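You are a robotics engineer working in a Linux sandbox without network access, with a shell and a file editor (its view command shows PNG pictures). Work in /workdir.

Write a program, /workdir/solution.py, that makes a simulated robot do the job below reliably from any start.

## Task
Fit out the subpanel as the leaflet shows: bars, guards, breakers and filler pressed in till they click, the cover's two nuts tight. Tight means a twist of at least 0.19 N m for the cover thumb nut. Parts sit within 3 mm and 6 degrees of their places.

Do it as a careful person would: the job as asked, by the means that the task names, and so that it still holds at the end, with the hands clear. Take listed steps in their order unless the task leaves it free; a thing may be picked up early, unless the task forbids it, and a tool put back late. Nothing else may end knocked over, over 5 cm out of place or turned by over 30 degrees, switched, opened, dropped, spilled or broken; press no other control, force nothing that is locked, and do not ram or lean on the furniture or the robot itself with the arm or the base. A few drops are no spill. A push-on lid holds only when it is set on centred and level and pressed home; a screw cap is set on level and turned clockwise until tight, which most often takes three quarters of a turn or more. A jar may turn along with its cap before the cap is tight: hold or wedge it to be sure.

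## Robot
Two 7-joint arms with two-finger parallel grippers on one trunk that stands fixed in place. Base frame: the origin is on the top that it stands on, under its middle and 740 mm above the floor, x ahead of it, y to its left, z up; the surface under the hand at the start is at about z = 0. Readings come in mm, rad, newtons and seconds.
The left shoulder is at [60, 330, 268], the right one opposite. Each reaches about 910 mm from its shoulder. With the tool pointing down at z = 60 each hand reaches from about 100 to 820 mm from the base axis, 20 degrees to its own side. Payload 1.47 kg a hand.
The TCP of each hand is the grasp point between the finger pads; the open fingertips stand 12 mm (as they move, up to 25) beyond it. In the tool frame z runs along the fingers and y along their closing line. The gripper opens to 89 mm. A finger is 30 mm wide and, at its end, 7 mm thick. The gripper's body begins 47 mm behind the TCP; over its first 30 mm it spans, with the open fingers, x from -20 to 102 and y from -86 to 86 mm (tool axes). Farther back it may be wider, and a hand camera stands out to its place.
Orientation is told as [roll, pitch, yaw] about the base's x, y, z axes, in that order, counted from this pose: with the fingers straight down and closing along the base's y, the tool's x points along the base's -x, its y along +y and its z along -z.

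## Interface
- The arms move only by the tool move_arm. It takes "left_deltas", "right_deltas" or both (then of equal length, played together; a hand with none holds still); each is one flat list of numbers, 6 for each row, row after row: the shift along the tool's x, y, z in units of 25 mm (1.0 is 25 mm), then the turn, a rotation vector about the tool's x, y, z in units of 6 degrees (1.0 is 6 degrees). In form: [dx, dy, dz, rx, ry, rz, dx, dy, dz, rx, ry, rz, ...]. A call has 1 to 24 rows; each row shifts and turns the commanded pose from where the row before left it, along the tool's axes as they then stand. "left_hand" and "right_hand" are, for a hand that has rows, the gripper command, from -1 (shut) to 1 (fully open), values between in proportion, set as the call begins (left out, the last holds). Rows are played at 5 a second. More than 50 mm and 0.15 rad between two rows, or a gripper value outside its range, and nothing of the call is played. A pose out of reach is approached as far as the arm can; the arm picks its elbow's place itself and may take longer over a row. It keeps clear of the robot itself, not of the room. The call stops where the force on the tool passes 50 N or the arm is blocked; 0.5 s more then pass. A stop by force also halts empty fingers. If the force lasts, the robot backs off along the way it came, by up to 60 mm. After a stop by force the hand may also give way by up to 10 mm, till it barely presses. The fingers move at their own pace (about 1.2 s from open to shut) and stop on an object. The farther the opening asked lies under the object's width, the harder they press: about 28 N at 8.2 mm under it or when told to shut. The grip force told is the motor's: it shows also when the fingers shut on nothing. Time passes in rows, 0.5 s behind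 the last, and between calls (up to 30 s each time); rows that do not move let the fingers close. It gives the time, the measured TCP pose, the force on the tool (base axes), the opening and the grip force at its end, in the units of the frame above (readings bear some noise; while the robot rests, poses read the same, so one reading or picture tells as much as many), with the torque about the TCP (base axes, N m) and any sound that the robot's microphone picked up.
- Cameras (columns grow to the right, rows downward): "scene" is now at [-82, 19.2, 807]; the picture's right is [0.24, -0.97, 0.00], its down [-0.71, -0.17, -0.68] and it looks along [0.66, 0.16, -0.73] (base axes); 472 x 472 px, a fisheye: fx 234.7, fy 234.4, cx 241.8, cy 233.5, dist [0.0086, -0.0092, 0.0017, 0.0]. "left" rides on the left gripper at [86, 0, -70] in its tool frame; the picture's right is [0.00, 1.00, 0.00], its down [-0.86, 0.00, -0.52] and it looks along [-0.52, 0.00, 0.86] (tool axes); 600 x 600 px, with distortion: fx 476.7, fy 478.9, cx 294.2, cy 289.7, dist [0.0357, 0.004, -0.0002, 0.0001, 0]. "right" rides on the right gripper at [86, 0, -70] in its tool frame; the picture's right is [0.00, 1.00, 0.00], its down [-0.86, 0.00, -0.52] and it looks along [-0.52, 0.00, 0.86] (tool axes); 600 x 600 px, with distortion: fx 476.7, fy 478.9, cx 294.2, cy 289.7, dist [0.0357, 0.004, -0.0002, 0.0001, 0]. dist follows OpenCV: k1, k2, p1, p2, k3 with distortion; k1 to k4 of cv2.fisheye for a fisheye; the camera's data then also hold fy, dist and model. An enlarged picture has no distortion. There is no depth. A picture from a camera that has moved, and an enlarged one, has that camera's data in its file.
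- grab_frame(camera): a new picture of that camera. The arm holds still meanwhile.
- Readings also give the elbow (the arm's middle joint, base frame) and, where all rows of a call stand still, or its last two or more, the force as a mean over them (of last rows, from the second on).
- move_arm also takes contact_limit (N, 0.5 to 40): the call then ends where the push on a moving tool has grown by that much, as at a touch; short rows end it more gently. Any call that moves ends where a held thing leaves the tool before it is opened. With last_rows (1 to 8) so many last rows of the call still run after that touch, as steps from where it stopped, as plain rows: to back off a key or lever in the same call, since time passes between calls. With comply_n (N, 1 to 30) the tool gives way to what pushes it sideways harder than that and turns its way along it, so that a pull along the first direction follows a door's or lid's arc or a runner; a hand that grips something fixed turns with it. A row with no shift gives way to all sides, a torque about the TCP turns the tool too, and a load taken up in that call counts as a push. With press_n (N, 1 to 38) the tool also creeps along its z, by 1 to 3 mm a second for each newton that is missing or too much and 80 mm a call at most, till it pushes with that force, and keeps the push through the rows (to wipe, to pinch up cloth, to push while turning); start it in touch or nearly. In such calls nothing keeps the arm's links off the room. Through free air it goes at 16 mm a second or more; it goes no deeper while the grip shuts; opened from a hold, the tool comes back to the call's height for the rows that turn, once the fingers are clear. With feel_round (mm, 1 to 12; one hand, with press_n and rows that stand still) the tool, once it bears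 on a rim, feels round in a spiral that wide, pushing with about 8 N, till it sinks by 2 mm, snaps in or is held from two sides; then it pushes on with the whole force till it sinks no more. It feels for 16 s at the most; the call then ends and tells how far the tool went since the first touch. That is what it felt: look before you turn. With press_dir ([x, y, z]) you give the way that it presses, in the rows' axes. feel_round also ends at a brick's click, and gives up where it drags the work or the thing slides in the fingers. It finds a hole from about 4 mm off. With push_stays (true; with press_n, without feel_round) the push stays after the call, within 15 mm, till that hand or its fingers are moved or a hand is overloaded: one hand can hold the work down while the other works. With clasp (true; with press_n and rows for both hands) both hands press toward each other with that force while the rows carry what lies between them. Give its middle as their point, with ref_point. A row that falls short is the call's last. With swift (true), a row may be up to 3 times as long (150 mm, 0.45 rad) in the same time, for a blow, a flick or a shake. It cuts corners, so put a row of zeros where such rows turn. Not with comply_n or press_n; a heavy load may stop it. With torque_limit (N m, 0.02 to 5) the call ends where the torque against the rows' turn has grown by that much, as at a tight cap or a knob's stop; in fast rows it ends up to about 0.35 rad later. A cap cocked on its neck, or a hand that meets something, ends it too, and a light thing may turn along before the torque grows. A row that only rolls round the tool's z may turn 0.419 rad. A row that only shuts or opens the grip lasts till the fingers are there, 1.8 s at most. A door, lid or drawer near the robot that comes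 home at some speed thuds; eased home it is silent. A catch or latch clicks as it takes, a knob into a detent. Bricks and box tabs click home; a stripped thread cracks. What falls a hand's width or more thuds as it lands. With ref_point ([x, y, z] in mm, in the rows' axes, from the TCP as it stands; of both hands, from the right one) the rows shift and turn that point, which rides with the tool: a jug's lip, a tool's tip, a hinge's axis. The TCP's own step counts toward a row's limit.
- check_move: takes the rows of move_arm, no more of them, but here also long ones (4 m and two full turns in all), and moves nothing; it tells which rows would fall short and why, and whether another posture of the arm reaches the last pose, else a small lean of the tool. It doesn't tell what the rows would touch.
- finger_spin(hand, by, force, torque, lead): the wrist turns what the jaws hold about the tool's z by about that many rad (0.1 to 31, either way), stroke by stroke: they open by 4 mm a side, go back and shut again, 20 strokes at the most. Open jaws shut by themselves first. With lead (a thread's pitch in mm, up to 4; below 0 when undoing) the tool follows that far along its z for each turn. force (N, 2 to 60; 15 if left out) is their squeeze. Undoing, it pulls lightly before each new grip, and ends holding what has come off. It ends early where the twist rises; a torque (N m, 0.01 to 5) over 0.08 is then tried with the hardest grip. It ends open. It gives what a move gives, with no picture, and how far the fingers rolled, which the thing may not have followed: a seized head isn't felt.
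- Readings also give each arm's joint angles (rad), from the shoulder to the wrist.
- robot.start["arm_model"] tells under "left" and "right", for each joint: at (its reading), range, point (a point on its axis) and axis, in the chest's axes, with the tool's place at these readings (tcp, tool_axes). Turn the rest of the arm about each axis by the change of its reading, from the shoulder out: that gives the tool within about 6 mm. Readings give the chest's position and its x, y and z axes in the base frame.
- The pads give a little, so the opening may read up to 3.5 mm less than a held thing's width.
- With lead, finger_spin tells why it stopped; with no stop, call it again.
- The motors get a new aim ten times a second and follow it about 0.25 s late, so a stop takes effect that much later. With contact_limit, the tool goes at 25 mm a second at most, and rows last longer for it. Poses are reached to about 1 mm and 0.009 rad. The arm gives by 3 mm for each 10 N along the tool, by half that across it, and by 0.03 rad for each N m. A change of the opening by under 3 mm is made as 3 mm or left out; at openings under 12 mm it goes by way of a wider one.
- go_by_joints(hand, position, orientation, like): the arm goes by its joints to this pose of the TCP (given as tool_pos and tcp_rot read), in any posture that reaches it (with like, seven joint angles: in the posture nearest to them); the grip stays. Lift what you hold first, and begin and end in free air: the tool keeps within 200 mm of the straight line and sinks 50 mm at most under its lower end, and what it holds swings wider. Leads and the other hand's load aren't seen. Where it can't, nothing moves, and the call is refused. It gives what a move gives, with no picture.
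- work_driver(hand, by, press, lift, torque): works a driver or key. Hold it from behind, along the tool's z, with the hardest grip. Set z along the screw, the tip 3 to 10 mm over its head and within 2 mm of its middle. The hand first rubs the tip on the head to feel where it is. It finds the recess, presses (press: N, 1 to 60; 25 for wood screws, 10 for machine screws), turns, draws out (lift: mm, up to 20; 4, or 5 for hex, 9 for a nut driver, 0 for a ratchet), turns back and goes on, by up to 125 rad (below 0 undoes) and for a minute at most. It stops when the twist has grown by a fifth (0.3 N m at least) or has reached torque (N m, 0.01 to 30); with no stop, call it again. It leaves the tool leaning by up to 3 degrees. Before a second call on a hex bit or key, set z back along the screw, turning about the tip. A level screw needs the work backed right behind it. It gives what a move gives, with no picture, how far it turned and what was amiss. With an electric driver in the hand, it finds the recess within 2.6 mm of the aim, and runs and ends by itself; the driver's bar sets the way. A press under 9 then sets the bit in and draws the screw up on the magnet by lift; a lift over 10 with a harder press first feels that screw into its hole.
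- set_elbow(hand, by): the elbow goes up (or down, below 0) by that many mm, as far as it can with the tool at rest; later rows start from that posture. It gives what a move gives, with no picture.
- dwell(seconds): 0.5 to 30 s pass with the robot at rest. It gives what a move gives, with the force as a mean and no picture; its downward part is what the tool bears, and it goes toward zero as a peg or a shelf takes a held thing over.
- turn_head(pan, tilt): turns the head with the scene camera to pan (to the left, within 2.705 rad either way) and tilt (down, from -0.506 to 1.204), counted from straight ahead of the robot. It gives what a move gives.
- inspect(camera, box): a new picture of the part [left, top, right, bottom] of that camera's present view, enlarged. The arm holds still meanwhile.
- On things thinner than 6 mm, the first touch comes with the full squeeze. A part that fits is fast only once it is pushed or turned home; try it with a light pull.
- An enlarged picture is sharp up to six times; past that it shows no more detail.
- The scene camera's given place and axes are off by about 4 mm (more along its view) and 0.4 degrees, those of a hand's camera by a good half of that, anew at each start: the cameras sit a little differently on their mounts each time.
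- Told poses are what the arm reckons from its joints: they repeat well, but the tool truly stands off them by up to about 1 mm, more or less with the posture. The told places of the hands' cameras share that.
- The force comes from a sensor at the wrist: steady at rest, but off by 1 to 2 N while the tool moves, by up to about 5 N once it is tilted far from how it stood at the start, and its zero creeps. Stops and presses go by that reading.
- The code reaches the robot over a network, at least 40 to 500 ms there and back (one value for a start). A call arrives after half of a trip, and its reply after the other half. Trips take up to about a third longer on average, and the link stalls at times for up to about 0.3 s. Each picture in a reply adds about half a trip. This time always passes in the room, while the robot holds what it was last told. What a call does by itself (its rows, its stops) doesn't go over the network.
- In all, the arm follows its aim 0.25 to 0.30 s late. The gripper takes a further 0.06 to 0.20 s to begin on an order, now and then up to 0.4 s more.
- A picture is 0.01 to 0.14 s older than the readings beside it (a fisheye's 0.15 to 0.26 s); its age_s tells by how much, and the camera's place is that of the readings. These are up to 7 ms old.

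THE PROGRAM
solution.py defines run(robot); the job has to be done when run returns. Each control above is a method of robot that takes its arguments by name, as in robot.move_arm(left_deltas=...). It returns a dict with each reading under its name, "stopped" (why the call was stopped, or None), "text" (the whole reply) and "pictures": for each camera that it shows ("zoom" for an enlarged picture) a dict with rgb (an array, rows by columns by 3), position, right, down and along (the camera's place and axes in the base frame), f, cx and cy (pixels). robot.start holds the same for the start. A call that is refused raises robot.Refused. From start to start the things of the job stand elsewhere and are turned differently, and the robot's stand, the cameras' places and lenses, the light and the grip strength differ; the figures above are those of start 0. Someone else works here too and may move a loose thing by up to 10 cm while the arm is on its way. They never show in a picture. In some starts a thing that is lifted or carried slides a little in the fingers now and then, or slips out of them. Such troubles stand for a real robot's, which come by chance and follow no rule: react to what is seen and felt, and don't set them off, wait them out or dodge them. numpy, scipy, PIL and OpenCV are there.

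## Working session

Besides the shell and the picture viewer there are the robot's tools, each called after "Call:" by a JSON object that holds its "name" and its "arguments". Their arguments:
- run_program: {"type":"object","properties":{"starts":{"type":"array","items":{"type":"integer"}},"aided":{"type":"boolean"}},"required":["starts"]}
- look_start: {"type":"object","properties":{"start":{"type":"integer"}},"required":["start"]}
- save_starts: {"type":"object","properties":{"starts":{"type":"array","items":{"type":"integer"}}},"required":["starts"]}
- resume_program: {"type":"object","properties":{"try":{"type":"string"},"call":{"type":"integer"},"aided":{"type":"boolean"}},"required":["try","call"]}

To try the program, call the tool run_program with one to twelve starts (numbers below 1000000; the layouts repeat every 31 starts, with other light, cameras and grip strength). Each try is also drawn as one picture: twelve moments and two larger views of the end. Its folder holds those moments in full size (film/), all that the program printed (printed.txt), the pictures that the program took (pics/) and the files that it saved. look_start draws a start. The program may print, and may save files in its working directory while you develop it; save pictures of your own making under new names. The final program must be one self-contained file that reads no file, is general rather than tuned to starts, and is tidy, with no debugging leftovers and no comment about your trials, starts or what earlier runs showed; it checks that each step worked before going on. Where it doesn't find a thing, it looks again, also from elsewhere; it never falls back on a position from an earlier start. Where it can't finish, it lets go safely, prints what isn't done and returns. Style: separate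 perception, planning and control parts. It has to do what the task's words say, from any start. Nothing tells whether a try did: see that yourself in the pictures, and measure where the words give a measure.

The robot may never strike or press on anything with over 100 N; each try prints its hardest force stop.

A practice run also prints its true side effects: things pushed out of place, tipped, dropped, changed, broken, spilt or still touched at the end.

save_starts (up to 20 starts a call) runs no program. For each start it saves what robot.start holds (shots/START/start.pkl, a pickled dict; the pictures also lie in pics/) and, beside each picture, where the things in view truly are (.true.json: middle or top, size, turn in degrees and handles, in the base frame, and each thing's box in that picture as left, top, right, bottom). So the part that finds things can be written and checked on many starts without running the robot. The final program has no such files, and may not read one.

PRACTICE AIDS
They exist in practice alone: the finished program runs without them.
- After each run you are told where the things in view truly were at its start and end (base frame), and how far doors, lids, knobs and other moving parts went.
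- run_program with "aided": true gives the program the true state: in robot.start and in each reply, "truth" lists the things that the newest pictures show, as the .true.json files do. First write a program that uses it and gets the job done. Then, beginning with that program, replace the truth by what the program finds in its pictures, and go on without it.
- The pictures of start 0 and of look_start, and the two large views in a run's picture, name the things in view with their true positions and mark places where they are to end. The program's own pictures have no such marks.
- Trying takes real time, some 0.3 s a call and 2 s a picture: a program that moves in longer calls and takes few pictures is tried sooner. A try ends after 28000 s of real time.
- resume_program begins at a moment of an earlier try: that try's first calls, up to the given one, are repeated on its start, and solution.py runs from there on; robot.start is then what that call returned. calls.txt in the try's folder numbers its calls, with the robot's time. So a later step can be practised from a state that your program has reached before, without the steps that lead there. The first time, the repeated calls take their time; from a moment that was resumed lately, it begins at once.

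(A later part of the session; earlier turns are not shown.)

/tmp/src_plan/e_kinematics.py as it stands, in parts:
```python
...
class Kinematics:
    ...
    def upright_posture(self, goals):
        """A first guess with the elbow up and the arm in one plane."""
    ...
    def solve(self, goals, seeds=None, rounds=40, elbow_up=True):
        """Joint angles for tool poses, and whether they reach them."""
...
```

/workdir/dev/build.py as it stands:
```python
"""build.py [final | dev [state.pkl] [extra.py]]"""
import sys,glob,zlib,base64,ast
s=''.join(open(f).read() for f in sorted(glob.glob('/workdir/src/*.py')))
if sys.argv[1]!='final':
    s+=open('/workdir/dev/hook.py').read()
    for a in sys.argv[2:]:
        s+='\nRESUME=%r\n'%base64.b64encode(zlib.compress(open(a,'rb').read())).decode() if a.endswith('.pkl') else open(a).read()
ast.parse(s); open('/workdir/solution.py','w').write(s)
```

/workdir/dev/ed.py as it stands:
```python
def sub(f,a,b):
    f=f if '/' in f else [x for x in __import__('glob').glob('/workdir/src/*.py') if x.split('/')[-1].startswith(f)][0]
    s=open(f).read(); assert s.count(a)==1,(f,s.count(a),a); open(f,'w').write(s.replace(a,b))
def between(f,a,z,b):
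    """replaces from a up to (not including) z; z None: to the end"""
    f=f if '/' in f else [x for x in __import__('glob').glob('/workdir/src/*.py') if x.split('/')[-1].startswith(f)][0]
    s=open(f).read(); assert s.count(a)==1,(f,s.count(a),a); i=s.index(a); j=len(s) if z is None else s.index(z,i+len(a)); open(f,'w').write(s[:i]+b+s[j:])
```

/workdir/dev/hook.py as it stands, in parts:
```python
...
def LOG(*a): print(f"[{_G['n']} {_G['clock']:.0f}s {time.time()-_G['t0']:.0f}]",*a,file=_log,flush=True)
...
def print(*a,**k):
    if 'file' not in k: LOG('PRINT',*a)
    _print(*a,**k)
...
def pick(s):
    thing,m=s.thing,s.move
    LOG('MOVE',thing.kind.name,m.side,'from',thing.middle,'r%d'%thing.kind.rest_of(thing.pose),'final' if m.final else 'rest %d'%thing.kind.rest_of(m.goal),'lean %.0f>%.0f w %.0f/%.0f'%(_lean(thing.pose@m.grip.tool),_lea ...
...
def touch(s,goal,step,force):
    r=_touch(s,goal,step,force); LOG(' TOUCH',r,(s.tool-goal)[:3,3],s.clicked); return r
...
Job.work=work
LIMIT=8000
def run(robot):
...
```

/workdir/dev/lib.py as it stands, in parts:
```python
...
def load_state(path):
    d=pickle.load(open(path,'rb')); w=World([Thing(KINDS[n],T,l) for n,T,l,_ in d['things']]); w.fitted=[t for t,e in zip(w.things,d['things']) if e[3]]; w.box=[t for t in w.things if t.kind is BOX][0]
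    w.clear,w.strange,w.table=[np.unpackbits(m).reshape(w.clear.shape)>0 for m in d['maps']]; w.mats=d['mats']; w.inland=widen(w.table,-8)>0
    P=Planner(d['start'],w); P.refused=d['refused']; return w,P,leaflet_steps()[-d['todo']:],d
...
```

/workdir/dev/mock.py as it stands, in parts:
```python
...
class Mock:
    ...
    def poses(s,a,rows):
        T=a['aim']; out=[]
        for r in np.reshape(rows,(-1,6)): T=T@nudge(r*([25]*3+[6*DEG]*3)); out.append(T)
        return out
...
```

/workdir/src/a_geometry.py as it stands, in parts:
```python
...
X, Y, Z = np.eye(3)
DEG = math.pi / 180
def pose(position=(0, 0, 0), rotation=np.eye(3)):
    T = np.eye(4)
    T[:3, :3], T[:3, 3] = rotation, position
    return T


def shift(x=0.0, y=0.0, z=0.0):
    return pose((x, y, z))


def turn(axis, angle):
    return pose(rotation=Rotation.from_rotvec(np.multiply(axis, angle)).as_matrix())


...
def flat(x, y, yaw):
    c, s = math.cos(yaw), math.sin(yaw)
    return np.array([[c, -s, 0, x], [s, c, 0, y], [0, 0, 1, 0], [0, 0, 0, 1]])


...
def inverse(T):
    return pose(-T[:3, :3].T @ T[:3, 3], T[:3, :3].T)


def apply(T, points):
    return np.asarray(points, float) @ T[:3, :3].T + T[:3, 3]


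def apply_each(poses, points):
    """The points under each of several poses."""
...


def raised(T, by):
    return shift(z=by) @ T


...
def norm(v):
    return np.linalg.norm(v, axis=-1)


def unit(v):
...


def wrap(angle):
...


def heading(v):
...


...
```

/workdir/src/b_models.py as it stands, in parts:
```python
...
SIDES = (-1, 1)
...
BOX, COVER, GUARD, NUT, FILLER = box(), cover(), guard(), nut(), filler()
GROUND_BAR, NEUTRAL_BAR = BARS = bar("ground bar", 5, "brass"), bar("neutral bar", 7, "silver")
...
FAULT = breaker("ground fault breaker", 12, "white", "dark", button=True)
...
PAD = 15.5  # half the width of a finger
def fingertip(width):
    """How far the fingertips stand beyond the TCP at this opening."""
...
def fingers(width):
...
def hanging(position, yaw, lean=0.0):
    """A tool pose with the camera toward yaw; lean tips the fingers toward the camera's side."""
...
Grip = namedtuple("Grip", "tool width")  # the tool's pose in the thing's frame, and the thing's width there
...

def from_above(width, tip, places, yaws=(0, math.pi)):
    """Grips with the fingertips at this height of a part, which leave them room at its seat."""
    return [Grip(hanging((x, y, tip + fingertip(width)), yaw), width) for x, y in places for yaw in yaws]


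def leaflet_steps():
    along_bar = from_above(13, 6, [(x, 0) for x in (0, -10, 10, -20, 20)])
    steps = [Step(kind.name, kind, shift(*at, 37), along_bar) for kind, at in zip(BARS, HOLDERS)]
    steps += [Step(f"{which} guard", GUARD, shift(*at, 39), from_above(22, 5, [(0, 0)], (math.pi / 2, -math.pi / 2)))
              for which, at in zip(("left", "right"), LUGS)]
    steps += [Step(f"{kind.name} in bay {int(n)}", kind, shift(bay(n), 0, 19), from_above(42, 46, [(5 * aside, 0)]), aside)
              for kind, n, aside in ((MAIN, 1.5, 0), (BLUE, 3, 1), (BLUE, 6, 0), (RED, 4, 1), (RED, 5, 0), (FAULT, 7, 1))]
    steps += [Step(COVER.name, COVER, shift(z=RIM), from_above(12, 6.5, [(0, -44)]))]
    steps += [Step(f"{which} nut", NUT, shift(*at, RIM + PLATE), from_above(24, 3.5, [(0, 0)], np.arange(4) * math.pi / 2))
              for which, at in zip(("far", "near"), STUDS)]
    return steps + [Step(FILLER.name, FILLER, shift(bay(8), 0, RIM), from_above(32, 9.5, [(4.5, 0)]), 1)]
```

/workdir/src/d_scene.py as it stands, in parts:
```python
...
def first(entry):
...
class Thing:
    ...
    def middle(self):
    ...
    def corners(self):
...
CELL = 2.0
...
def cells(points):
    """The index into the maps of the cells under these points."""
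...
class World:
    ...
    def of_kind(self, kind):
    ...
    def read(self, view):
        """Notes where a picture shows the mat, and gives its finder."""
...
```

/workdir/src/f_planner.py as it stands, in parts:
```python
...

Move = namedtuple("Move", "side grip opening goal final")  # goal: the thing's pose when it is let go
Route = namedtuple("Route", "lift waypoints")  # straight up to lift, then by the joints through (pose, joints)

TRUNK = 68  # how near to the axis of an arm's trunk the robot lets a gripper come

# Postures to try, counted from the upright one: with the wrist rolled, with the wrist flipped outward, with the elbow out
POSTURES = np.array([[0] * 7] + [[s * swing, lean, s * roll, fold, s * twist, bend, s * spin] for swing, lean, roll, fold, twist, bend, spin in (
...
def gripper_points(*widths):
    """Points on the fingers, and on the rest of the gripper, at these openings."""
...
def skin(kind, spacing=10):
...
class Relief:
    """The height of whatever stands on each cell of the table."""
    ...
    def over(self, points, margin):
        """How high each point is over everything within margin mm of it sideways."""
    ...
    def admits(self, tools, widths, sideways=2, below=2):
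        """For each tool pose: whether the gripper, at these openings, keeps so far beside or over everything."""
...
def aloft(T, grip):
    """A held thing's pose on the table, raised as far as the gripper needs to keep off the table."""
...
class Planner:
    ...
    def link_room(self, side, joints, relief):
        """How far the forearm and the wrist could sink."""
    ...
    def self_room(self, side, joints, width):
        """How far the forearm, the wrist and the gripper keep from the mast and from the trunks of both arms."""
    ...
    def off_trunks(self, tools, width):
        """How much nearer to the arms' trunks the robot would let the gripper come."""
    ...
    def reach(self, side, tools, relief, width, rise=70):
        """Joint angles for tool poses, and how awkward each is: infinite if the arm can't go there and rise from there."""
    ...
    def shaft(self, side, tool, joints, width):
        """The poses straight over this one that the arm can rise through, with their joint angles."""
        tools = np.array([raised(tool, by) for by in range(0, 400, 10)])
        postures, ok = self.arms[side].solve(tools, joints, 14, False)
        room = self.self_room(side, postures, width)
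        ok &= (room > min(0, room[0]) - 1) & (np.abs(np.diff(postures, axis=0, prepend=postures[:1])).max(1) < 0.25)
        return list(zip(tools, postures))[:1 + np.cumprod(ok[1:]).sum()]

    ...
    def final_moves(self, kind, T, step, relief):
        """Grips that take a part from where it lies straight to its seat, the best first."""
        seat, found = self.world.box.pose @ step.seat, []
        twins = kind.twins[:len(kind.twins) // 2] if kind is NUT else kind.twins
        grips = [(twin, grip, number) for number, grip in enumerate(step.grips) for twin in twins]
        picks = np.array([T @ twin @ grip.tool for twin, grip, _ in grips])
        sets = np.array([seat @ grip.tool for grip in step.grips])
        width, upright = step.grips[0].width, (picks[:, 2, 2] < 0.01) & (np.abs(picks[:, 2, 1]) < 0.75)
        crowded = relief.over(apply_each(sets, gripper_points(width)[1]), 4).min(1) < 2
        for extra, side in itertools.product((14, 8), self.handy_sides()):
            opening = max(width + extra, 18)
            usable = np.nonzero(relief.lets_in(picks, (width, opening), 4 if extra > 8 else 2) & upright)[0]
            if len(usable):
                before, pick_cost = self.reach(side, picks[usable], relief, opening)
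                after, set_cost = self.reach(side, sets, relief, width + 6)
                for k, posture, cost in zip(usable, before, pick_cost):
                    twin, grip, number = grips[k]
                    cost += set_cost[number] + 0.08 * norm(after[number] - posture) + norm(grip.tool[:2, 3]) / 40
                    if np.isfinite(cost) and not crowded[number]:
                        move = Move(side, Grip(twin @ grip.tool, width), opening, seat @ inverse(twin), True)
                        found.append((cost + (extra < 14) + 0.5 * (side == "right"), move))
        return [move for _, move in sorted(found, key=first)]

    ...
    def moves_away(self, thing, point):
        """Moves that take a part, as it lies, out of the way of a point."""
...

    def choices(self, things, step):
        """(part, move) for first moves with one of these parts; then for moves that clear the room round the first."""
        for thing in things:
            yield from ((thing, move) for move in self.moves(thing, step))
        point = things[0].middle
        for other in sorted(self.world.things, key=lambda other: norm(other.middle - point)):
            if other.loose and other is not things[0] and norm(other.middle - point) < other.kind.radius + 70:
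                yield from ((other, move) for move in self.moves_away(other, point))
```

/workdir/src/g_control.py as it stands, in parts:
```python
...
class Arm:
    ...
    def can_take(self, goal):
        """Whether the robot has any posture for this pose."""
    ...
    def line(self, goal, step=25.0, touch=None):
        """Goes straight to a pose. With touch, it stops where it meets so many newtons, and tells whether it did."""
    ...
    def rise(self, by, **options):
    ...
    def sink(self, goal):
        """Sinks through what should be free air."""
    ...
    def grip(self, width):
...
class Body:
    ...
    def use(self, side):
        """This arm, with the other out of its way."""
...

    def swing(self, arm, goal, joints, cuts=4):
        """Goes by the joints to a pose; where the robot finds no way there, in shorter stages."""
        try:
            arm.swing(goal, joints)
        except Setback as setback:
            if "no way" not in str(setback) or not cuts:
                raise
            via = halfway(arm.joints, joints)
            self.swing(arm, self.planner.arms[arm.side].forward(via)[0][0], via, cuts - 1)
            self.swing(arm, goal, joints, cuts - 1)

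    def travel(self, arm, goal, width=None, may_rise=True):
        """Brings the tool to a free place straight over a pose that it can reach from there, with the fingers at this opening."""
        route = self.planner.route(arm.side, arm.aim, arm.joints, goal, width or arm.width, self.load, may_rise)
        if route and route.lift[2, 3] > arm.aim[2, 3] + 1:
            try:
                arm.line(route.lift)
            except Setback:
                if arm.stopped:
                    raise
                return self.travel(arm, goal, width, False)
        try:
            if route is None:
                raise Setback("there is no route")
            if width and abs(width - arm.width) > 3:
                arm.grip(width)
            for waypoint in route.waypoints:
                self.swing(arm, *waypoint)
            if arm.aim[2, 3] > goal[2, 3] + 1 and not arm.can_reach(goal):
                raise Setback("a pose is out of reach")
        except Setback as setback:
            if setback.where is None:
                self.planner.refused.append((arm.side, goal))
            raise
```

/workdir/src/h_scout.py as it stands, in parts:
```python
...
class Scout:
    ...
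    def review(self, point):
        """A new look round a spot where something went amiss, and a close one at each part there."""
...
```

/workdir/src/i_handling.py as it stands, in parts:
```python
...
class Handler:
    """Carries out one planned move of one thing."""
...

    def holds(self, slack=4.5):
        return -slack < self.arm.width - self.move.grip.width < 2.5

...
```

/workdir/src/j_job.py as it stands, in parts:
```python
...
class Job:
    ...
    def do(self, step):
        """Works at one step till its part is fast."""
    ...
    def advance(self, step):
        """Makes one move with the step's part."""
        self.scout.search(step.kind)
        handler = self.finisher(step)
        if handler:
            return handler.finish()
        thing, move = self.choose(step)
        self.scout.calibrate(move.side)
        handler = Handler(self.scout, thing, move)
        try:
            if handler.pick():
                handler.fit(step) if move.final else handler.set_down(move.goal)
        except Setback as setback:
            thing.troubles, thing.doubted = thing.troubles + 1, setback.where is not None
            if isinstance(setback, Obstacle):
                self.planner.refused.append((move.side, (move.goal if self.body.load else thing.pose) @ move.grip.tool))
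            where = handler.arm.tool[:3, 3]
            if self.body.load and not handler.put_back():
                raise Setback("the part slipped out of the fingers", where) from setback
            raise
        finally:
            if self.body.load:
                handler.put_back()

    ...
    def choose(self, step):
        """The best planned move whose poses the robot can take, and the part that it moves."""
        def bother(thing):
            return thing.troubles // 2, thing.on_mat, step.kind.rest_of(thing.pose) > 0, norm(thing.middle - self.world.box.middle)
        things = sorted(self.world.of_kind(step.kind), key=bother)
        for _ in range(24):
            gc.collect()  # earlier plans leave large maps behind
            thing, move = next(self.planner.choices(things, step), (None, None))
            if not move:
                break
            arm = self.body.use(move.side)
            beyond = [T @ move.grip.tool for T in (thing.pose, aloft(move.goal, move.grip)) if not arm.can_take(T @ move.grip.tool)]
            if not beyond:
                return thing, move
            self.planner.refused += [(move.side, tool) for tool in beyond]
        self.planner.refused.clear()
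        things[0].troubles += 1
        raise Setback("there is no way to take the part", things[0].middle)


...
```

```bash
cd /workdir; grep -n -A32 "STEP near nut" runs/036_start74/log.txt | cut -c1-250 | grep -v "move_arm l {'contact_limit': 8}" | sed -n 8,36p; echo; grep -n -A40 "STEP cover" runs/036_start83/log.txt | cut -c1-230 | grep -v "move_arm" | head -40
```

```text
558-[785 1684s 6401]   REFUSED go_by_joints it found no way there; nothing moved {'position': array([448.81, 602.61, 220.31]), 'like': array([-1.2 , -0.24,  0.38,  2.55, -1.53, -0.14,  2.5 ])} [array([-1.15, -0.16,  0.12,  2.52, -0.92,  0.24,  2.56])
560-[792 1694s 6440]  in hand nut [0.17 0.43 0.22 0.03 0.06 0.01] sup 0.79 seen 18 [0.12 0.16 0.29]
561-[792 1694s 6441]  box fit [ 0.95 -0.8   0.34  1.45 -0.93  0.88] sup 0.82 seen 81
562-[796 1699s 6464]    move_arm l {'contact_limit': 4} p [260.8 376.7 105.8] F [-1.3 -1.  -0.5] M [ 0.17 -0.18 -0.02] w 23.2  stopped in row 5 (left hand): the force on the tool changed by as much as was asked; the c
563-[796 1699s 6464]  TOUCH True [0.01 0.48 9.33] False
564-[797 1701s 6468]    move_arm l {'left_hand': -0.28} p [260.7 376.7 105.8] F [-1.2 -1.  -0.7] M [ 0.14 -0.18 -0.02] w 32.5  
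565-[799 1742s 6614]    finger_spin l {'by': 31, 'force': 15, 'torque': 0.26, 'lead': 1.0} p [260.8 376.5 104.3] F [-1.  -1.3 -0.7] M [ 0.15 -0.16 -0.02] w 24.0 {'fingers rolled': 5.48, 'strokes': 7} the arm has no room for the strokes
566-[800 1744s 6619]    move_arm l {'left_hand': -0.24} p [260.8 376.5 104.2] F [-1.  -1.3 -0.8] M [ 0.18 -0.16 -0.02] w 34.0  
567-[801 1745s 6623]   MISS [ 0.9 -2.5 -0.4] F [-0.9 -1.1 -1.1] 
568-[801 1745s 6623] PRINT near nut: the part doesn't go home
569-[802 1751s 6638]    move_arm l {'left_hand': 1.0} p [261.8 374.  125.8] F [-1.1 -1.  -1.1] M [ 0.13 -0.16 -0.03] w 88.8  
570-[805 1756s 6653]  reviewed [260.02 376.62  70.  ] [('filler', 0, array([151.89, 440.31,   9.  ]))] [('subpanel cover', [330.0, 260.0, 77.0], 0), ('neutral bar', [396.0, 320.0, 44.0], 0), ('ground bar', [264.0, 225.0, 44.0], 0), ('main breaker', [
571-[815 1786s 6764]  RUMMAGE nut merit 1.04 [259.72 376.43  82.86] up [ 0.02 -0.03  1.  ] [('cover thumb nut', [260.0, 376.0, 82.0], 0)]
572-[815 1786s 6764]  searched nut 1 [260.02 376.62  70.  ]
573:[815 1786s 6764] STEP near nut
574-[815 1786s 6765] FINISH nut
575-[816 1803s 6804]    move_arm l {'left_hand': -0.28} p [302.1 265.4 229.9] F [-0.8 -1.1 -0.8] M [ 0.13 -0.11 -0.01] w 32.5  
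577-[819 1806s 6815]  box fit [ 0.1  -1.25 -0.11  1.89  0.24 -0.65] sup 0.77 seen 109
579-[824 1876s 7031]    finger_spin l {'by': 31, 'force': 15, 'torque': 0.26, 'lead': 1.0} p [259.7 376.6 100.5] F [-0.7 -1.2 -1.2] M [ 0.15 -0.09 -0.03] w 34.4 {'fingers rolled': 19.024, 'strokes': 7} 
580-[825 1944s 7263]    finger_spin l {'by': 31, 'force': 15, 'torque': 0.26, 'lead': 1.0} p [260.5 375.8  98.7] F [-0.8 -1.2 -0.9] M [ 0.17 -0.11 -0.03] w 34.4 {'fingers rolled': 13.701, 'strokes': 7} the twist at the wrist rose to the torque asked 
581-[827 1945s 7268]  off seat nut 0.7 sup 0.68
582-[827 1945s 7268] STEP filler
583-[828 1945s 7272]   check left hand would fall short: row 5, 6, 7 (row 5: joint 2, 4 at its end (1 is at the shoulder); short by 9.0 mm and 0.14 rad; no clear posture reaches the last pose from here; it does with the tool turn
584-[830 1945s 7276]   check left hand would fall short: row 2 (row 2: joint 2, 4 at its end (1 is at the shoulder); short by 55.0 mm and 0.035 rad; no clear posture reaches the last pose from here; it does with the tool turned b
585-[833 1945s 7283] MOVE filler left from [151.89 440.31   9.  ] r0 rest 0 lean -22>-22 w 24/38 to [312. 508.   0.]
586-[835 1953s 7291]    move_arm l {'left_hand': -0.15} p [260.9 376.2 150.7] F [-0.7 -1.1 -0.9] M [ 0.15 -0.08 -0.03] w 37.6  
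588-[839 1961s 7310]  pregrasp filler 6 merit 0.57 moved [ 0.13 -2.19  0.11] 2.2
589-[839 1961s 7311]  pregrasp filler 20 merit 0.57 moved [ 0.11 -2.23  0.07] 2.3
591-[842 1966s 7323]    move_arm l {'left_hand': -0.73} p [153.8 439.7  33.2] F [-0.8 -1.2 -0.7] M [ 0.11 -0.08 -0.02] w 24.0  

476:[661 1277s 4906] STEP cover
477-[661 1277s 4923] PRINT cover: there is no way to take the part
478-[668 1308s 5066]  identify -0.13 filler rest 2 [  42.77 -229.9 ]
479-[669 1308s 5081]  identify -0.12 filler rest 2 [  59.52 -217.91]
480-[669 1308s 5081]  reviewed [ 275.65 -415.06   11.  ] [('nut', 0, array([ 167.62, -257.02,    7.  ])), ('cover', 0, array([ 276.97, -415.26,   11.  ]))] [('subpanel cover', [277.0, -417.0, 11.0], 0), ('cover thumb nut', [169.0,
481:[669 1308s 5081] STEP cover
482-[669 1308s 5094] PRINT cover: there is no way to take the part
483-[672 1332s 5183]  identify -0.16 filler rest 2 [  46.03 -227.39]
484-[673 1332s 5196]  identify -0.21 filler rest 2 [  61.12 -216.39]
485-[673 1332s 5196]  reviewed [ 276.97 -415.26   11.  ] [('nut', 0, array([ 167.69, -256.92,    7.  ])), ('cover', 0, array([ 277.02, -415.24,   11.  ]))] [('subpanel cover', [277.0, -417.0, 11.0], 0), ('cover thumb nut', [169.0,
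486:[673 1332s 5196] STEP cover
487-[675 1332s 5212] MOVE cover right from [ 277.02 -415.24   11.  ] r0 final lean 0>0 w 12/26 to [ 331.01 -138.86   66.  ]
490-[680 1353s 5244]  pregrasp cover 6 merit 0.79 moved [-0.6  -0.71  1.4 ] 2.0
491-[680 1353s 5245]  pregrasp cover 20 merit 0.79 moved [-0.62 -0.72  1.41] 2.0
494-[683 1358s 5260]  CARRY cover low 156 len 552 direct 235 2
496-[688 1366s 5294]  in hand cover [ 0.09 -0.02  1.03 -0.07 -0.05 -0.07] sup 0.79 seen 79 [0.16 0.08 0.18]
497-[688 1366s 5295]  box fit [-1.92 -1.09  1.   -0.    2.43 -3.17] sup 0.53 seen 562
499-[692 1376s 5329]  TOUCH True [0.57 0.07 2.34] False
501-[695 1379s 5339]  off seat cover 1.6 sup 0.70
502-[695 1379s 5339] STEP far nut
503-[696 1379s 5346]   check right hand would fall short: row 3, 4 (row 3: the arm would meet the robot's body; short by 31.0 mm and 0.279 rad; no clear posture reaches the last pose from here; it does with the tool turned by [-0
504-[699 1379s 5355] MOVE nut right from [ 167.69 -256.92    7.  ] r0 final lean 0>0 w 24/38 to [ 387.47 -254.64   70.  ]
506-[704 1390s 5375]   REFUSED go_by_joints it found no way there; nothing moved {'position': array([ 167.69, -256.92,  108.91]), 'like': array([-0.25, -0.6 ,  0.54,  2.89, -2.73, -0.83,  2.55])} [array([ 0.04, -0.57,  0.39,  2.85
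507-[706 1392s 5379]   REFUSED go_by_joints it found no way there; nothing moved {'position': array([ 167.69, -256.92,  108.91]), 'like': array([-0.25, -0.6 ,  0.54,  2.89, -2.73, -0.83,  2.55])} [array([-0.16, -0.6 ,  0.49,  2.88
508-[708 1394s 5383]   REFUSED go_by_joints it found no way there; nothing moved {'position': array([ 167.69, -256.92,  108.91]), 'like': array([-0.25, -0.6 ,  0.54,  2.89, -2.73, -0.83,  2.55])} [array([-0.24, -0.62,  0.53,  2.9 
509-[710 1395s 5387]   REFUSED go_by_joints it found no way there; nothing moved {'position': array([ 167.69, -256.92,  108.91]), 'like': array([-0.25, -0.6 ,  0.54,  2.89, -2.73, -0.83,  2.55])} [array([-0.26, -0.62,  0.55,  2.9 
510-[711 1395s 5387]   REFUSED go_by_joints it found no way there; nothing moved {'position': array([ 175.73, -242.68,  107.55]), 'like': array([-0.25, -0.61,  0.54,  2.89, -2.66, -0.8 ,  2.51])} [array([-0.26, -0.62,  0.55,  2.9 
511-[711 1395s 5387] PRINT far nut: the robot refused a move: it found no way there; nothing moved
512-[711 1395s 5387] STEP far nut
513-[713 1395s 5395] MOVE nut right from [ 167.69 -256.92    7.  ] r0 final lean 0>0 w 24/38 to [ 387.47 -254.64   70.  ]
514-[714 1395s 5398]   REFUSED go_by_joints it found no way there; nothing moved {'position': array([ 167.69, -256.92,  108.91]), 'like': array([-0.25, -0.6 ,  0.54,  2.89, -2.73, -0.83,  2.37])} [array([-0.26, -0.62,  0.55,  2.9 
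515-[715 1395s 5399]   REFUSED go_by_joints it found no way there; nothing moved {'position': array([ 175.73, -242.68,  107.55]), 'like': array([-0.25, -0.61,  0.54,  2.89, -2.66, -0.8 ,  2.43])} [array([-0.26, -0.62,  0.55,  2.9 
516-[716 1395s 5399]   REFUSED go_by_joints it found no way there; nothing moved {'position': array([ 180.15, -235.81,  107.24]), 'like': array([-0.26, -0.62,  0.55,  2.89, -2.62, -0.79,  2.45])} [array([-0.26, -0.62,  0.55,  2.9 
517-[717 1395s 5400]   REFUSED go_by_joints it found no way there; nothing moved {'position': array([ 182.45, -232.45,  107.18]), 'like': array([-0.26, -0.62,  0.55,  2.9 , -2.61, -0.79,  2.47])} [array([-0.26, -0.62,  0.55,  2.9 
518-[718 1395s 5401]   REFUSED go_by_joints it found no way there; nothing moved {'position': array([ 183.63, -230.79,  107.17]), 'like': array([-0.26, -0.62,  0.55,  2.9 , -2.6 , -0.78,  2.47])} [array([-0.26, -0.62,  0.55,  2.9 
519-[718 1395s 5401] PRINT far nut: the robot refused a move: it found no way there; nothing moved
520-[718 1395s 5401] STEP far nut
521-[720 1406s 5418]    go_by_joints r {} p [ 500.8 -679.4  416.1] F [ 2.2 -0.6  7.2] M [ 0.93  0.61 -0.2 ] w 37.6  
522-[724 1410s 5434] MOVE nut left from [254.15  99.55   7.  ] r0 final lean 0>0 w 24/38 to [ 387.47 -254.64   70.  ]
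525-[730 1422s 5466]  pregrasp nut 6 merit 0.74 moved [0.55 1.78 0.23] 1.9
```

```bash
cd /workdir; export OMP_NUM_THREADS=1 OPENBLAS_NUM_THREADS=1; cat > /tmp/e.py <<'E'
exec(open('/workdir/dev/ed.py').read())
# cover grips with a lean
sub('b_m','''def from_above(width, tip, places, yaws=(0, math.pi)):
    """Grips with the fingertips at this height of a part, which leave them room at its seat."""
    return [Grip(hanging((x, y, tip + fingertip(width)), yaw), width) for x, y in places for yaw in yaws]
''','''def from_above(width, tip, places, yaws=(0, math.pi), leans=(0,)):
    """Grips with the fingertips at this height of a part, which leave them room at its seat."""
    return [Grip(hanging((x, y, tip + PAD * abs(math.sin(lean))), yaw, lean) @ shift(z=-fingertip(width)), width)
            for (x, y), yaw, lean in itertools.product(places, yaws, leans)]
''')
sub('b_m','from_above(12, 6.5, [(0, -44)]))]','from_above(12, 6.5, [(0, -44)], leans=(0, -12 * DEG, 12 * DEG)))]')
sub('f_pl','''cost += set_cost[number] + 0.08 * norm(after[number] - posture) + norm(grip.tool[:2, 3]) / 40
''','''cost += set_cost[number] + 0.08 * norm(after[number] - posture) + norm(grip.tool[:2, 3]) / 40 + 3 * abs(grip.tool[2, 0])
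''')
# shaft
sub('f_pl','''        ok &= (room > min(0, room[0]) - 1) & (np.abs(np.diff(postures, axis=0, prepend=postures[:1])).max(1) < 0.25)
''','''        ok &= (room > min(0, *room[:5]) - 1) & (np.abs(np.diff(postures, axis=0, prepend=postures[:1])).max(1) < 0.25)
''')
# drags
sub('f_pl','''    def choices(self, things, step):
        """(part, move) for first moves with one of these parts; then for moves that clear the room round the first."""
''','''    def drags(self, thing):
        """Moves that slide a part over the mat under the shut fingers, to where it has more room."""
        relief, crowd = Relief(self.world, thing), Relief(self.world)
        points = apply(thing.pose, skin(thing.kind, 3))
        top, angles = points[points[:, 2] > points[:, 2].max() - 1.5], np.arange(24) * 15 * DEG
        ways = np.array([flat(0, 0, angle)[:3, 0] for angle in angles])
        rim = top[np.unique((top @ ways[::3].T).argmax(0))]
        spots = (rim + 5 * unit(top.mean(0) - rim)) * (1, 1, 0) + top[:, 2].max() * Z
        tools = np.array([hanging(spot, yaw, lean) @ shift(math.copysign(PAD, lean), 0, -fingertip(0))
                          for spot, yaw, lean in itertools.product(spots, angles, np.array([-55, -40, -25, 25, 40, 55]) * DEG)])
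        aside = self.off_trunks(tools, 0)
        usable = (aside > 5) & relief.admits(tools, (0,), 4) & crowd.admits(raised(tools, 5), (0,), 0, 0)
        tools, costs = tools[usable], 2 * np.maximum(0, 1 - aside[usable] / 25) + 0.5 * tools[usable, 2, 2]
        room = cv2.distanceTransform(np.uint8((relief.height == 0) & self.world.inland), cv2.DIST_L2, 5) * CELL
        lanes = room[cells(points + np.linspace(0, DRAG, 8)[:, None, None, None] * ways[:, None])].min(2)
        gains = np.where(lanes.min(0) > np.minimum(lanes[0], 10) - 3, lanes[-1] - lanes[0], 0)
        found = []
        for side, way, gain in ((side, ways[k], gains[k]) for k in np.argsort(-gains)[:4] if gains[k] > 5 for side in self.arms):
            ends = pose(DRAG * way) @ tools
            some = np.nonzero((unit(tools[:, :3, 3] - thing.middle) @ way > 0) & relief.admits(ends, (0,), 4))[0]
            some = some[np.argsort(costs[some])[:150]]
            if len(some):
                awkward = sum(self.reach(side, poses[some], relief, 0)[1] for poses in (tools, ends))
                found += [(cost, Move(side, Grip(inverse(thing.pose) @ tools[k], 0), 0, pose(DRAG * way) @ thing.pose, False))
                          for k, cost in zip(some, costs[some] + 0.2 * awkward - gain / 50) if np.isfinite(cost)]
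        return [move for _, move in sorted(found, key=first)]

    def choices(self, things, step):
        """(part, move) for first moves with one of these parts; then for moves that give the first more room."""
''')
sub('f_pl','''                yield from ((other, move) for move in self.moves_away(other, point))
''','''                yield from ((other, move) for move in self.moves_away(other, point))
        yield from ((thing, move) for thing in things if thing.on_mat for move in self.drags(thing))
''')
sub('f_pl','''TRUNK = 68  # how near to the axis of an arm's trunk the robot lets a gripper come
''','''TRUNK = 68  # how near to the axis of an arm's trunk the robot lets a gripper come
DRAG = 60  # how far a part is slid that the fingers can't get round
''')
sub('f_pl','''# goal: the thing's pose when it is let go''','''# goal: the thing's pose when it is let go; no opening: a drag''')
sub('g_c','''        route = self.planner.route(arm.side, arm.aim, arm.joints, goal, width or arm.width, self.load, may_rise)
''','''        width = arm.width if width is None else width
        route = self.planner.route(arm.side, arm.aim, arm.joints, goal, width, self.load, may_rise)
''')
sub('g_c','''            if width and abs(width - arm.width) > 3:
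''','''            if abs(width - arm.width) > 3:
''')
sub('g_c','''    def swing(self, arm, goal, joints, cuts=4):
''','''    def beyond(self, arm, tools, opening):
        """Those of these poses that the robot has no posture for. It judges by the fingers as they stand, so these are set first."""
        tools = [tool for tool in tools if not arm.can_take(tool)]
        if tools and arm.width > opening + 4:
            points = apply(arm.aim, gripper_points(opening, round(arm.width))[0])
            with contextlib.suppress(Setback):
                arm.rise(max(0, 8 - Relief(self.planner.world).over(points, 14).min()))
                arm.grip(opening)
            tools = [tool for tool in tools if not arm.can_take(tool)]
        return tools

    def swing(self, arm, goal, joints, cuts=4):
''')
sub('j_job','''            arm = self.body.use(move.side)
            beyond = [T @ move.grip.tool for T in (thing.pose, aloft(move.goal, move.grip)) if not arm.can_take(T @ move.grip.tool)]
''','''            tools = [T @ move.grip.tool for T in (thing.pose, aloft(move.goal, move.grip))]
            beyond = self.body.beyond(self.body.use(move.side), tools, move.opening)
''')
sub('j_job','''            if handler.pick():
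''','''            if not move.opening:
                handler.drag()
            elif handler.pick():
''')
sub('i_h','''    def holds(self, slack=4.5):
''','''    def drag(self):
        """Slides the thing to its goal under the shut fingers, and sees where it has come to lie."""
        arm, thing = self.arm, self.thing
        tool, way = thing.pose @ self.move.grip.tool, self.move.goal[:3, 3] - thing.pose[:3, 3]
        self.body.travel(arm, tool, 0)
        self.body.planner.refused.append((arm.side, tool))  # once is enough from this side
        arm.sink(raised(tool, 10))
        if arm.touch(raised(tool, -3), 1.5, 4):
            arm.line(pose(way) @ raised(arm.aim, -1), 5, 15)
            thing.pose = pose((arm.tool - tool)[:3, 3] * (1, 1, 0)) @ thing.pose
        arm.rise(15, step=5)
        self.scout.review(thing.middle)

    def holds(self, slack=4.5):
''')
E
python3 /tmp/e.py; cat > /tmp/a.py <<'E'
exec(open('/workdir/dev/lib.py').read())
w,P,todo,d=load_state('/workdir/runs/036_start67/s0107.pkl'); P.refused.clear()
th=w.of_kind(GROUND_BAR)[0]; t=time.time(); ms=P.drags(th); print(len(ms),time.time()-t, th.middle)
for m in ms[:10]:
    T=th.pose@m.grip.tool; tip=apply(T,np.vstack(fingers(0))); tip=tip[tip[:,2]<tip[:,2].min()+.1].mean(0)
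    print(m.side,'tip',tip,'z',T[:3,2],'lean %.0f'%lean(T),'way',(m.goal-th.pose)[:3,3],'off %.0f'%P.off_trunks(T[None],0)[0],P.reach(m.side,T,Relief(w,th),0))
w,P,todo,d=load_state('/workdir/runs/036_start83/s0661.pkl'); P.refused.clear()
th=w.of_kind(COVER)[0]
for m in P.final_moves(COVER,th.pose,todo[0],Relief(w,th))[:6]:
    T=th.pose@m.grip.tool; print(m.side,T[:3,3],T[:3,2],m.opening,P.reach(m.side,T,Relief(w,th),26))
E
python3 /tmp/a.py
```

```text
3 1.1295061111450195 [146.89 345.06   6.5 ]
left tip [151.91 376.38  13.  ] z [-0.17 -0.62 -0.77] lean -40 way [ 0. 60.  0.] off 15 (array([[-0.95, -0.24,  0.  ,  2.98,  0.26,  1.08,  0.15]]), array([1.3]))
left tip [151.91 376.38  13.  ] z [-0.   -0.64 -0.77] lean -40 way [ 0. 60.  0.] off 6 (array([[-1.1 , -0.3 ,  0.  ,  3.03,  0.34,  1.07,  0.2 ]]), array([1.92]))
left tip [151.91 376.38  13.  ] z [-0.   -0.64 -0.77] lean 40 way [ 0. 60.  0.] off 6 (array([[-0.19, -0.57, -1.18,  3.04, -0.28,  1.06, -2.46]]), array([1.93]))
right [ 271.33 -370.95   34.59] [-0.2  -0.04 -0.98] 26 (array([[-0.14, -0.29, -0.  ,  2.97, -0.12,  0.66, -0.26]]), array([0.51]))
right [ 271.33 -370.95   34.59] [-0.2  -0.04 -0.98] 26 (array([[-0.14, -0.29, -0.  ,  2.97, -0.12,  0.66,  2.89]]), array([0.57]))
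right [ 271.33 -370.95   34.59] [-0.2  -0.04 -0.98] 20 (array([[-0.14, -0.29, -0.  ,  2.97, -0.12,  0.66, -0.26]]), array([0.51]))
right [ 271.33 -370.95   34.59] [-0.2  -0.04 -0.98] 20 (array([[-0.14, -0.29, -0.  ,  2.97, -0.12,  0.66,  2.89]]), array([0.57]))
right [ 261.01 -373.23   34.59] [ 0.2   0.04 -0.98] 26 (array([[-1.07, -0.15,  0.41,  2.9 , -2.39, -0.33,  1.56]]), array([0.93]))
right [ 261.01 -373.23   34.59] [ 0.2   0.04 -0.98] 26 (array([[-1.07, -0.15,  0.41,  2.9 , -2.39, -0.33, -1.58]]), array([1.41]))
```

```bash
cd /workdir; export OMP_NUM_THREADS=1 OPENBLAS_NUM_THREADS=1; cat > /tmp/a.py <<'E'
exec(open('/workdir/dev/lib.py').read())
w,P,todo,d=load_state('/workdir/runs/036_start67/s0107.pkl'); P.refused.clear()
th=w.of_kind(GROUND_BAR)[0]; relief,crowd=Relief(w,th),Relief(w)
print([(t.kind.name,t.middle[:2].round()) for t in w.things if t.loose and norm(t.middle-th.middle)<300])
for lean_ in (-60,-55,-48,-40,-32,-25,25,40,55):
  out=[]
  for az in (15,30,45,60,75,90,105):
    l=lean_*DEG; yaw=az*DEG+(math.pi if l>0 else 0)
    T=(hanging((151.9,376.4,13),yaw,l)@shift(math.copysign(PAD,l),0,-fingertip(0)))[None]
    out.append('%3.0f %d%d %.1f'%(P.off_trunks(T,0)[0],relief.admits(T,(0,),4)[0],crowd.admits(raised(T,5),(0,),0,0)[0],P.reach('left',T,relief,0)[1][0]))
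  print(lean_,' | '.join(out))
E
python3 /tmp/a.py
```

```text
[('ground fault breaker', array([276., 479.])), ('ground bar', array([147., 345.])), ('guard', array([200., 350.]))]
-60  20 00 0.5 |  19 00 0.5 |  18 00 0.6 |  18 00 0.6 |  20 00 0.5 |  22 00 0.4 |   7 00 1.3
-55  18 00 0.6 |  17 00 0.6 |  16 00 0.7 |  16 00 0.7 |  18 00 0.6 |  21 00 0.5 |   2 00 1.7
-48  15 00 0.8 |  14 00 0.8 |  13 00 0.8 |  14 00 0.9 |  17 00 0.9 |  15 00 1.1 |  -4 00 inf
-40  12 00 1.2 |  11 00 1.3 |  10 00 1.3 |  12 01 1.4 |  15 11 1.3 |   6 11 1.9 | -12 11 inf
-32  10 00 1.7 |   9 11 1.8 |   8 11 1.8 |  10 11 1.8 |  14 11 1.7 |  -3 11 inf | -21 01 inf
-25   8 00 inf |   7 11 inf |   6 11 inf |   8 11 inf |   5 11 inf | -11 01 inf | -29 00 inf
25 -49 00 inf | -47 00 inf | -45 00 inf | -25 00 inf |  -5 11 inf | -11 01 inf | -29 00 inf
40 -12 01 inf | -10 01 inf | -13 01 inf |  -9 01 inf |  -1 11 inf |   6 11 1.9 | -12 11 inf
55  16 00 inf |  17 00 inf |  18 00 inf |  21 11 inf |  22 11 inf |  20 11 inf |   2 11 inf
```

```bash
cd /workdir; export OMP_NUM_THREADS=1 OPENBLAS_NUM_THREADS=1; cat > /tmp/a.py <<'E'
exec(open('/workdir/dev/lib.py').read())
w,P,todo,d=load_state('/workdir/runs/036_start67/s0107.pkl'); P.refused.clear()
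th=w.of_kind(GROUND_BAR)[0]; relief,crowd=Relief(w,th),Relief(w); K=P.arms['left']; print(K.low,K.high)
for lean_ in (48,55,62):
  for az in (45,60,75,90):
    l=lean_*DEG; yaw=az*DEG+math.pi
    T=(hanging((151.9,376.4,13),yaw,l)@shift(math.copysign(PAD,l),0,-fingertip(0)))[None]
    q,ok=K.solve(T,wrap(K.upright_posture(T)),30); a,ok2=K.solve(raised(T,70),q,8,False)
    print(lean_,az,ok,ok2,q[0],'room',P.self_room('left',q,0),P.self_room('left',a,0),'link',P.link_room('left',q,relief),'off',P.off_trunks(T,0),P.reach('left',T,relief,0,20)[1])
E
python3 /tmp/a.py
```

```text
[-2.99 -1.96 -2.99  0.01 -2.99 -1.6  -2.99] [2.99 2.   2.99 3.1  2.99 3.05 2.99]
48 45 [False] [False] [-0.67  0.01  0.    2.8   0.1   1.17 -2.99] room [11.28] [9.87] link [75.51] off [7.97] [inf]
48 60 [False] [False] [-0.82 -0.01 -0.01  2.83  0.18  1.16 -2.99] room [11.8] [6.94] link [75.51] off [7.21] [inf]
48 75 [False] [ True] [-0.98 -0.05 -0.01  2.87  0.26  1.15 -2.99] room [12.63] [-3.66] link [99.51] off [9.02] [inf]
48 90 [False] [ True] [-1.15 -0.09 -0.01  2.92  0.33  1.13 -2.99] room [14.23] [-12.06] link [99.51] off [13.13] [inf]
55 45 [False] [False] [-0.77  0.15  0.09  2.7   0.08  1.25 -2.99] room [19.01] [18.99] link [58.55] off [18.37] [inf]
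55 60 [False] [False] [-0.91  0.14  0.06  2.72  0.17  1.24 -2.99] room [21.57] [19.91] link [58.55] off [20.74] [inf]
55 75 [False] [False] [-1.06  0.11  0.04  2.77  0.25  1.22 -2.99] room [25.02] [9.75] link [82.55] off [21.55] [inf]
55 90 [False] [ True] [-1.22  0.07  0.02  2.82  0.33  1.19 -2.99] room [20.46] [-0.81] link [82.56] off [20.39] [inf]
62 45 [False] [False] [-0.85  0.3   0.15  2.59  0.06  1.33 -2.99] room [21.86] [21.94] link [39.78] off [21.37] [inf]
62 60 [False] [False] [-0.99  0.28  0.12  2.62  0.14  1.31 -2.99] room [23.96] [23.87] link [39.78] off [23.25] [inf]
62 75 [False] [False] [-1.15  0.26  0.1   2.67  0.22  1.29 -2.99] room [26.85] [23.59] link [56.04] off [26.01] [inf]
62 90 [False] [False] [-1.32  0.22  0.08  2.72  0.3   1.26 -2.99] room [25.89] [11.47] link [34.91] off [26.09] [inf]
```

```bash
cd /workdir; export OMP_NUM_THREADS=1 OPENBLAS_NUM_THREADS=1; cat > /tmp/e.py <<'E'
exec(open('/workdir/dev/ed.py').read())
between('f_pl','''    def drags(self, thing):''','''    def choices(self, things, step):''','''    def fingertip_poses(self, thing, relief):
        """Poses in which the shut fingers bear on a thing's top with an edge, and what speaks against each."""
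        points, tips = apply(thing.pose, skin(thing.kind, 3)), np.vstack(fingers(0)[::2])
        top = points[points[:, 2] > points[:, 2].max() - 1.5]
        rim = top[np.unique((top @ COMPASS[::3].T).argmax(0))]
        spots = (rim + 5 * unit(top.mean(0) - rim)) * (1, 1, 0) + top[:, 2].max() * Z
        turns = np.array([hanging((0, 0, 0), heading(way), s * lean * DEG) @ turn(Z, roll * DEG)
                          for way, s, lean, roll in itertools.product(COMPASS, SIDES, (25, 40, 55), (-20, 0, 20))])
        edges = [corners[corners[:, 2] < corners[:, 2].min() + 0.1].mean(0) for corners in apply_each(turns, tips)]
        tools = np.array([pose(spot - edge) @ T for spot in spots for T, edge in zip(turns, edges)])
        tools = tools[relief.admits(tools, (0,), 4) & Relief(self.world).admits(raised(tools, 5), (0,), 0, 0)]
        aside = self.off_trunks(tools, 0)
        return tools[aside > 5], (2 * np.maximum(0, 1 - aside / 25) + 0.5 * tools[:, 2, 2] + 2 * np.abs(tools[:, 2, 1]))[aside > 5]

    def drags(self, thing):
        """Moves that slide a part over the mat under the shut fingers, to where it has more room."""
        relief, found = Relief(self.world, thing), []
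        tools, costs = self.fingertip_poses(thing, relief)
        room = cv2.distanceTransform(np.uint8((relief.height == 0) & self.world.inland), cv2.DIST_L2, 5) * CELL
        lanes = room[cells(apply(thing.pose, skin(thing.kind)) + np.linspace(0, DRAG, 8)[:, None, None, None] * COMPASS[:, None])].min(2)
        gains = np.where(lanes.min(0) > np.minimum(lanes[0], 10) - 3, lanes[-1] - lanes[0], 0)
        for best, side in itertools.product(np.argsort(-gains)[:min(4, (gains > 5).sum())], self.arms):
            slide = pose(DRAG * COMPASS[best])
            pulls = (apply_each(tools, fingertip(0) * Z[None])[:, 0] - thing.middle) @ COMPASS[best] > 0
            some = np.nonzero(pulls & relief.admits(slide @ tools, (0,), 4))[0]
            some = some[np.argsort(costs[some])[:200]]
            if len(some):
                awkward = sum(self.reach(side, poses[some], relief, 0, 40)[1] for poses in (tools, slide @ tools))
                found += [(cost, Move(side, Grip(inverse(thing.pose) @ tools[k], 0), 0, slide @ thing.pose, False))
                          for k, cost in zip(some, costs[some] + 0.2 * awkward - gains[best] / 50) if np.isfinite(cost)]
        return [move for _, move in sorted(found, key=first)]

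''')
sub('f_pl','''DRAG = 60  # how far a part is slid that the fingers can't get round
''','''DRAG = 60  # how far a part is slid that the fingers can't get round
COMPASS = np.array([flat(0, 0, angle)[:3, 0] for angle in np.arange(24) * 15 * DEG])
''')
E
python3 /tmp/e.py; cat > /tmp/a.py <<'E'
exec(open('/workdir/dev/lib.py').read())
w,P,todo,d=load_state('/workdir/runs/036_start67/s0107.pkl'); P.refused.clear()
th=w.of_kind(GROUND_BAR)[0]; t=time.time(); ms=P.drags(th); print(len(ms),time.time()-t, th.middle)
for m in ms[:10]:
    T=th.pose@m.grip.tool; tip=apply(T,np.vstack(fingers(0))); tip=tip[tip[:,2]<tip[:,2].min()+.1].mean(0)
    print(m.side,'tip',tip,'z',T[:3,2],'lean %.0f'%lean(T),'way',(m.goal-th.pose)[:3,3],'off %.0f'%P.off_trunks(T[None],0)[0],P.reach(m.side,T,Relief(w,th),0,40))
for L,k in ((1,FILLER),(10,GROUND_BAR),(24,NUT),(24,FILLER),(29,FILLER),(27,FAULT),(5,GUARD)):
    w,P,todo,d=load_state(f'/workdir/states/L{L}.pkl'); th=min(w.of_kind(k),key=lambda t:norm(t.middle[:2]-(60,330))); t=time.time(); ms=P.drags(th)
    print(L,k.name,th.middle,len(ms),'%.1f'%(time.time()-t),[(m.side,(m.goal-th.pose)[:2,3],(th.pose@m.grip.tool)[:3,2]) for m in ms[:1]])
E
python3 /tmp/a.py
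```

```text
25 1.1449360847473145 [146.89 345.06   6.5 ]
left tip [151.91 376.38  13.  ] z [-0.21 -0.79 -0.57] lean 53 way [ 0. 60.  0.] off 26 (array([[-1.03,  0.1 ,  0.  ,  2.77,  0.25,  1.22, -2.71]]), array([0.23]))
left tip [151.91 376.38  13.  ] z [-0.41 -0.71 -0.57] lean 53 way [ 0. 60.  0.] off 23 (array([[-0.85,  0.13,  0.  ,  2.73,  0.17,  1.24, -2.73]]), array([0.46]))
left tip [151.91 376.38  13.  ] z [-0.17 -0.62 -0.77] lean -40 way [ 0. 60.  0.] off 15 (array([[-0.95, -0.24,  0.  ,  2.98,  0.26,  1.08,  0.15]]), array([1.3]))
left tip [151.91 376.38  13.  ] z [-0.32 -0.56 -0.77] lean 38 way [ 0. 60.  0.] off 19 (array([[-0.8 , -0.21,  0.  ,  2.95,  0.18,  1.09, -2.69]]), array([1.08]))
left tip [151.91 376.38  13.  ] z [-0.   -0.64 -0.77] lean -38 way [ 0. 60.  0.] off 17 (array([[-1.1 , -0.3 ,  0.  ,  3.04,  0.34,  1.07, -0.14]]), array([1.36]))
left tip [140.14 375.88  13.  ] z [-0.21 -0.79 -0.57] lean 53 way [ 0. 60.  0.] off 16 (array([[-1.06,  0.09,  0.  ,  2.79,  0.22,  1.22, -2.72]]), array([0.8]))
left tip [151.91 376.38  13.  ] z [-0.32 -0.56 -0.77] lean -38 way [ 0. 60.  0.] off 13 (array([[-0.8 , -0.21,  0.  ,  2.95,  0.18,  1.09,  0.46]]), array([1.31]))
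left tip [139.17 374.68  13.  ] z [-0.21 -0.79 -0.57] lean 53 way [ 0. 60.  0.] off 14 (array([[-1.06,  0.08,  0.  ,  2.8 ,  0.21,  1.21, -2.73]]), array([0.88]))
left tip [151.91 376.38  13.  ] z [-0.   -0.82 -0.57] lean 53 way [ 0. 60.  0.] off 12 (array([[-1.2 ,  0.06,  0.  ,  2.83,  0.32,  1.2 , -2.7 ]]), array([1.]))
left tip [151.91 376.38  13.  ] z [-0.   -0.64 -0.77] lean -40 way [ 0. 60.  0.] off 6 (array([[-1.1 , -0.3 ,  0.  ,  3.03,  0.34,  1.07,  0.2 ]]), array([1.92]))
1 filler [142.64 391.25   9.  ] 138 2.0 [('left', array([15.53, 57.96]), array([-0.  , -0.64, -0.77]))]
10 ground bar [165.23 343.97   6.5 ] 30 1.5 [('left', array([ 0., 60.]), array([-0.41, -0.11, -0.91]))]
24 nut [132.33 410.14   7.  ] 154 2.6 [('left', array([30.  , 51.96]), array([-0.64, -0.  , -0.77]))]
24 filler [114.07 232.28   9.  ] 336 2.9 [('right', array([ -0., -60.]), array([-0.32,  0.56, -0.77]))]
29 filler [ 60.44 215.65   9.  ] 407 3.8 [('right', array([-15.53, -57.96]), array([-0.56,  0.32, -0.77]))]
27 ground fault breaker [126.29 228.28  12.  ] 366 2.3 [('right', array([ 30.  , -51.96]), array([-0.42, -0.  , -0.91]))]
5 guard [199.91 349.75   9.5 ] 5 1.1 [('left', array([-15.53,  57.96]), array([-0.42, -0.  , -0.91]))]
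```

```bash
cd /workdir; sed -i 's/^LIMIT=8000/LIMIT=11500/' dev/hook.py; cat >> dev/hook.py <<'E'
_drag=Handler.drag
def drag(s):
    LOG('DRAG',s.kind.name,s.move.side,s.thing.middle,(s.move.goal-s.thing.pose)[:3,3],(s.thing.pose@s.move.grip.tool)[:3,2]); return _drag(s)
Handler.drag=drag
E
cat > dev/exp16.py <<'E'

def work(s):
    _G['failed']=[]
    s.planner.refused.clear()
    s.do(s.todo[0]); s.todo.pop(0)
Job.work=work
LIMIT=1500
E
python3 dev/build.py dev runs/036_start67/s0107.pkl dev/exp16.py
```

```text
(no output)
```

Call:
{"name": "resume_program", "arguments": {"try": "036_start67", "call": 101, "aided": true}}

```text
start 67: the program ran to its end; ended at 487 s after 120 calls; force stops 0; side effects: none; picture: runs/039_start67/film.png
truly, at the start (base frame, mm): subpanel cover middle [303.0, -96.0, 11.0], turned -177.0 degrees; neutral bar middle [575.0, 579.0, 7.0], turned 170.0 degrees; ground bar middle [148.0, 345.0, 7.0], turned -88.0 degrees; lug guard middle [200.0, 350.0, 10.0], turned -152.0 degrees; lug guard middle [405.0, 627.0, 10.0], turned 125.0 degrees; main breaker middle [158.0, 658.0, 25.0], turned 59.0 degrees; blue-handled breaker middle [459.0, 340.0, 12.0], turned 153.0 degrees; red-handled breaker middle [97.0, 448.0, 12.0], turned -9.0 degrees; red-handled breaker middle [416.0, 488.0, 12.0], turned 15.0 degrees; blue-handled breaker middle [537.0, 689.0, 12.0], turned -94.0 degrees; ground fault breaker middle [277.0, 480.0, 12.0], turned 13.0 degrees; filler plate middle [42.0, 664.0, 9.0], turned 158.0 degrees; cover thumb nut middle [501.0, 258.0, 7.0], turned -36.0 degrees; cover thumb nut middle [375.0, 723.0, 7.0], turned 118.0 degrees; blue pex pipe middle [380.0, -260.0, 53.0], turned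 -90.0 degrees; subpanel leaflet middle [634.0, 280.0, 133.0], turned -90.0 degrees
truly, at the end (base frame, mm): subpanel cover middle [303.0, -96.0, 11.0], turned -177.0 degrees; neutral bar middle [575.0, 579.0, 7.0], turned 170.0 degrees; ground bar middle [149.0, 349.0, 7.0], turned -88.0 degrees; lug guard middle [200.0, 350.0, 10.0], turned -152.0 degrees; lug guard middle [405.0, 627.0, 10.0], turned 125.0 degrees; main breaker middle [158.0, 658.0, 25.0], turned 59.0 degrees; blue-handled breaker middle [459.0, 340.0, 12.0], turned 153.0 degrees; red-handled breaker middle [280.0, 620.0, 12.0], turned 171.0 degrees; red-handled breaker middle [416.0, 488.0, 12.0], turned 15.0 degrees; blue-handled breaker middle [537.0, 689.0, 12.0], turned -94.0 degrees; ground fault breaker middle [277.0, 480.0, 12.0], turned 13.0 degrees; filler plate middle [42.0, 664.0, 9.0], turned 158.0 degrees; cover thumb nut middle [375.0, 723.0, 7.0], turned 118.0 degrees
ground bar: a pose is out of reach
ground bar: there is no way to take the part
TIME UP
Not done: ground bar
Not done: neutral bar
Not done: left guard
Not done: right guard
Not done: main breaker in bay 1
Not done: blue breaker in bay 3
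Not done: blue breaker in bay 6
Not done: red breaker in bay 4
Not done: red breaker in bay 5
Not done: ground fault breaker in bay 7
Not done: cover
Not done: far nut
Not done: near nut
Not done: filler
left 14 failed [] calls 228 clock 486.8 real 1513
```

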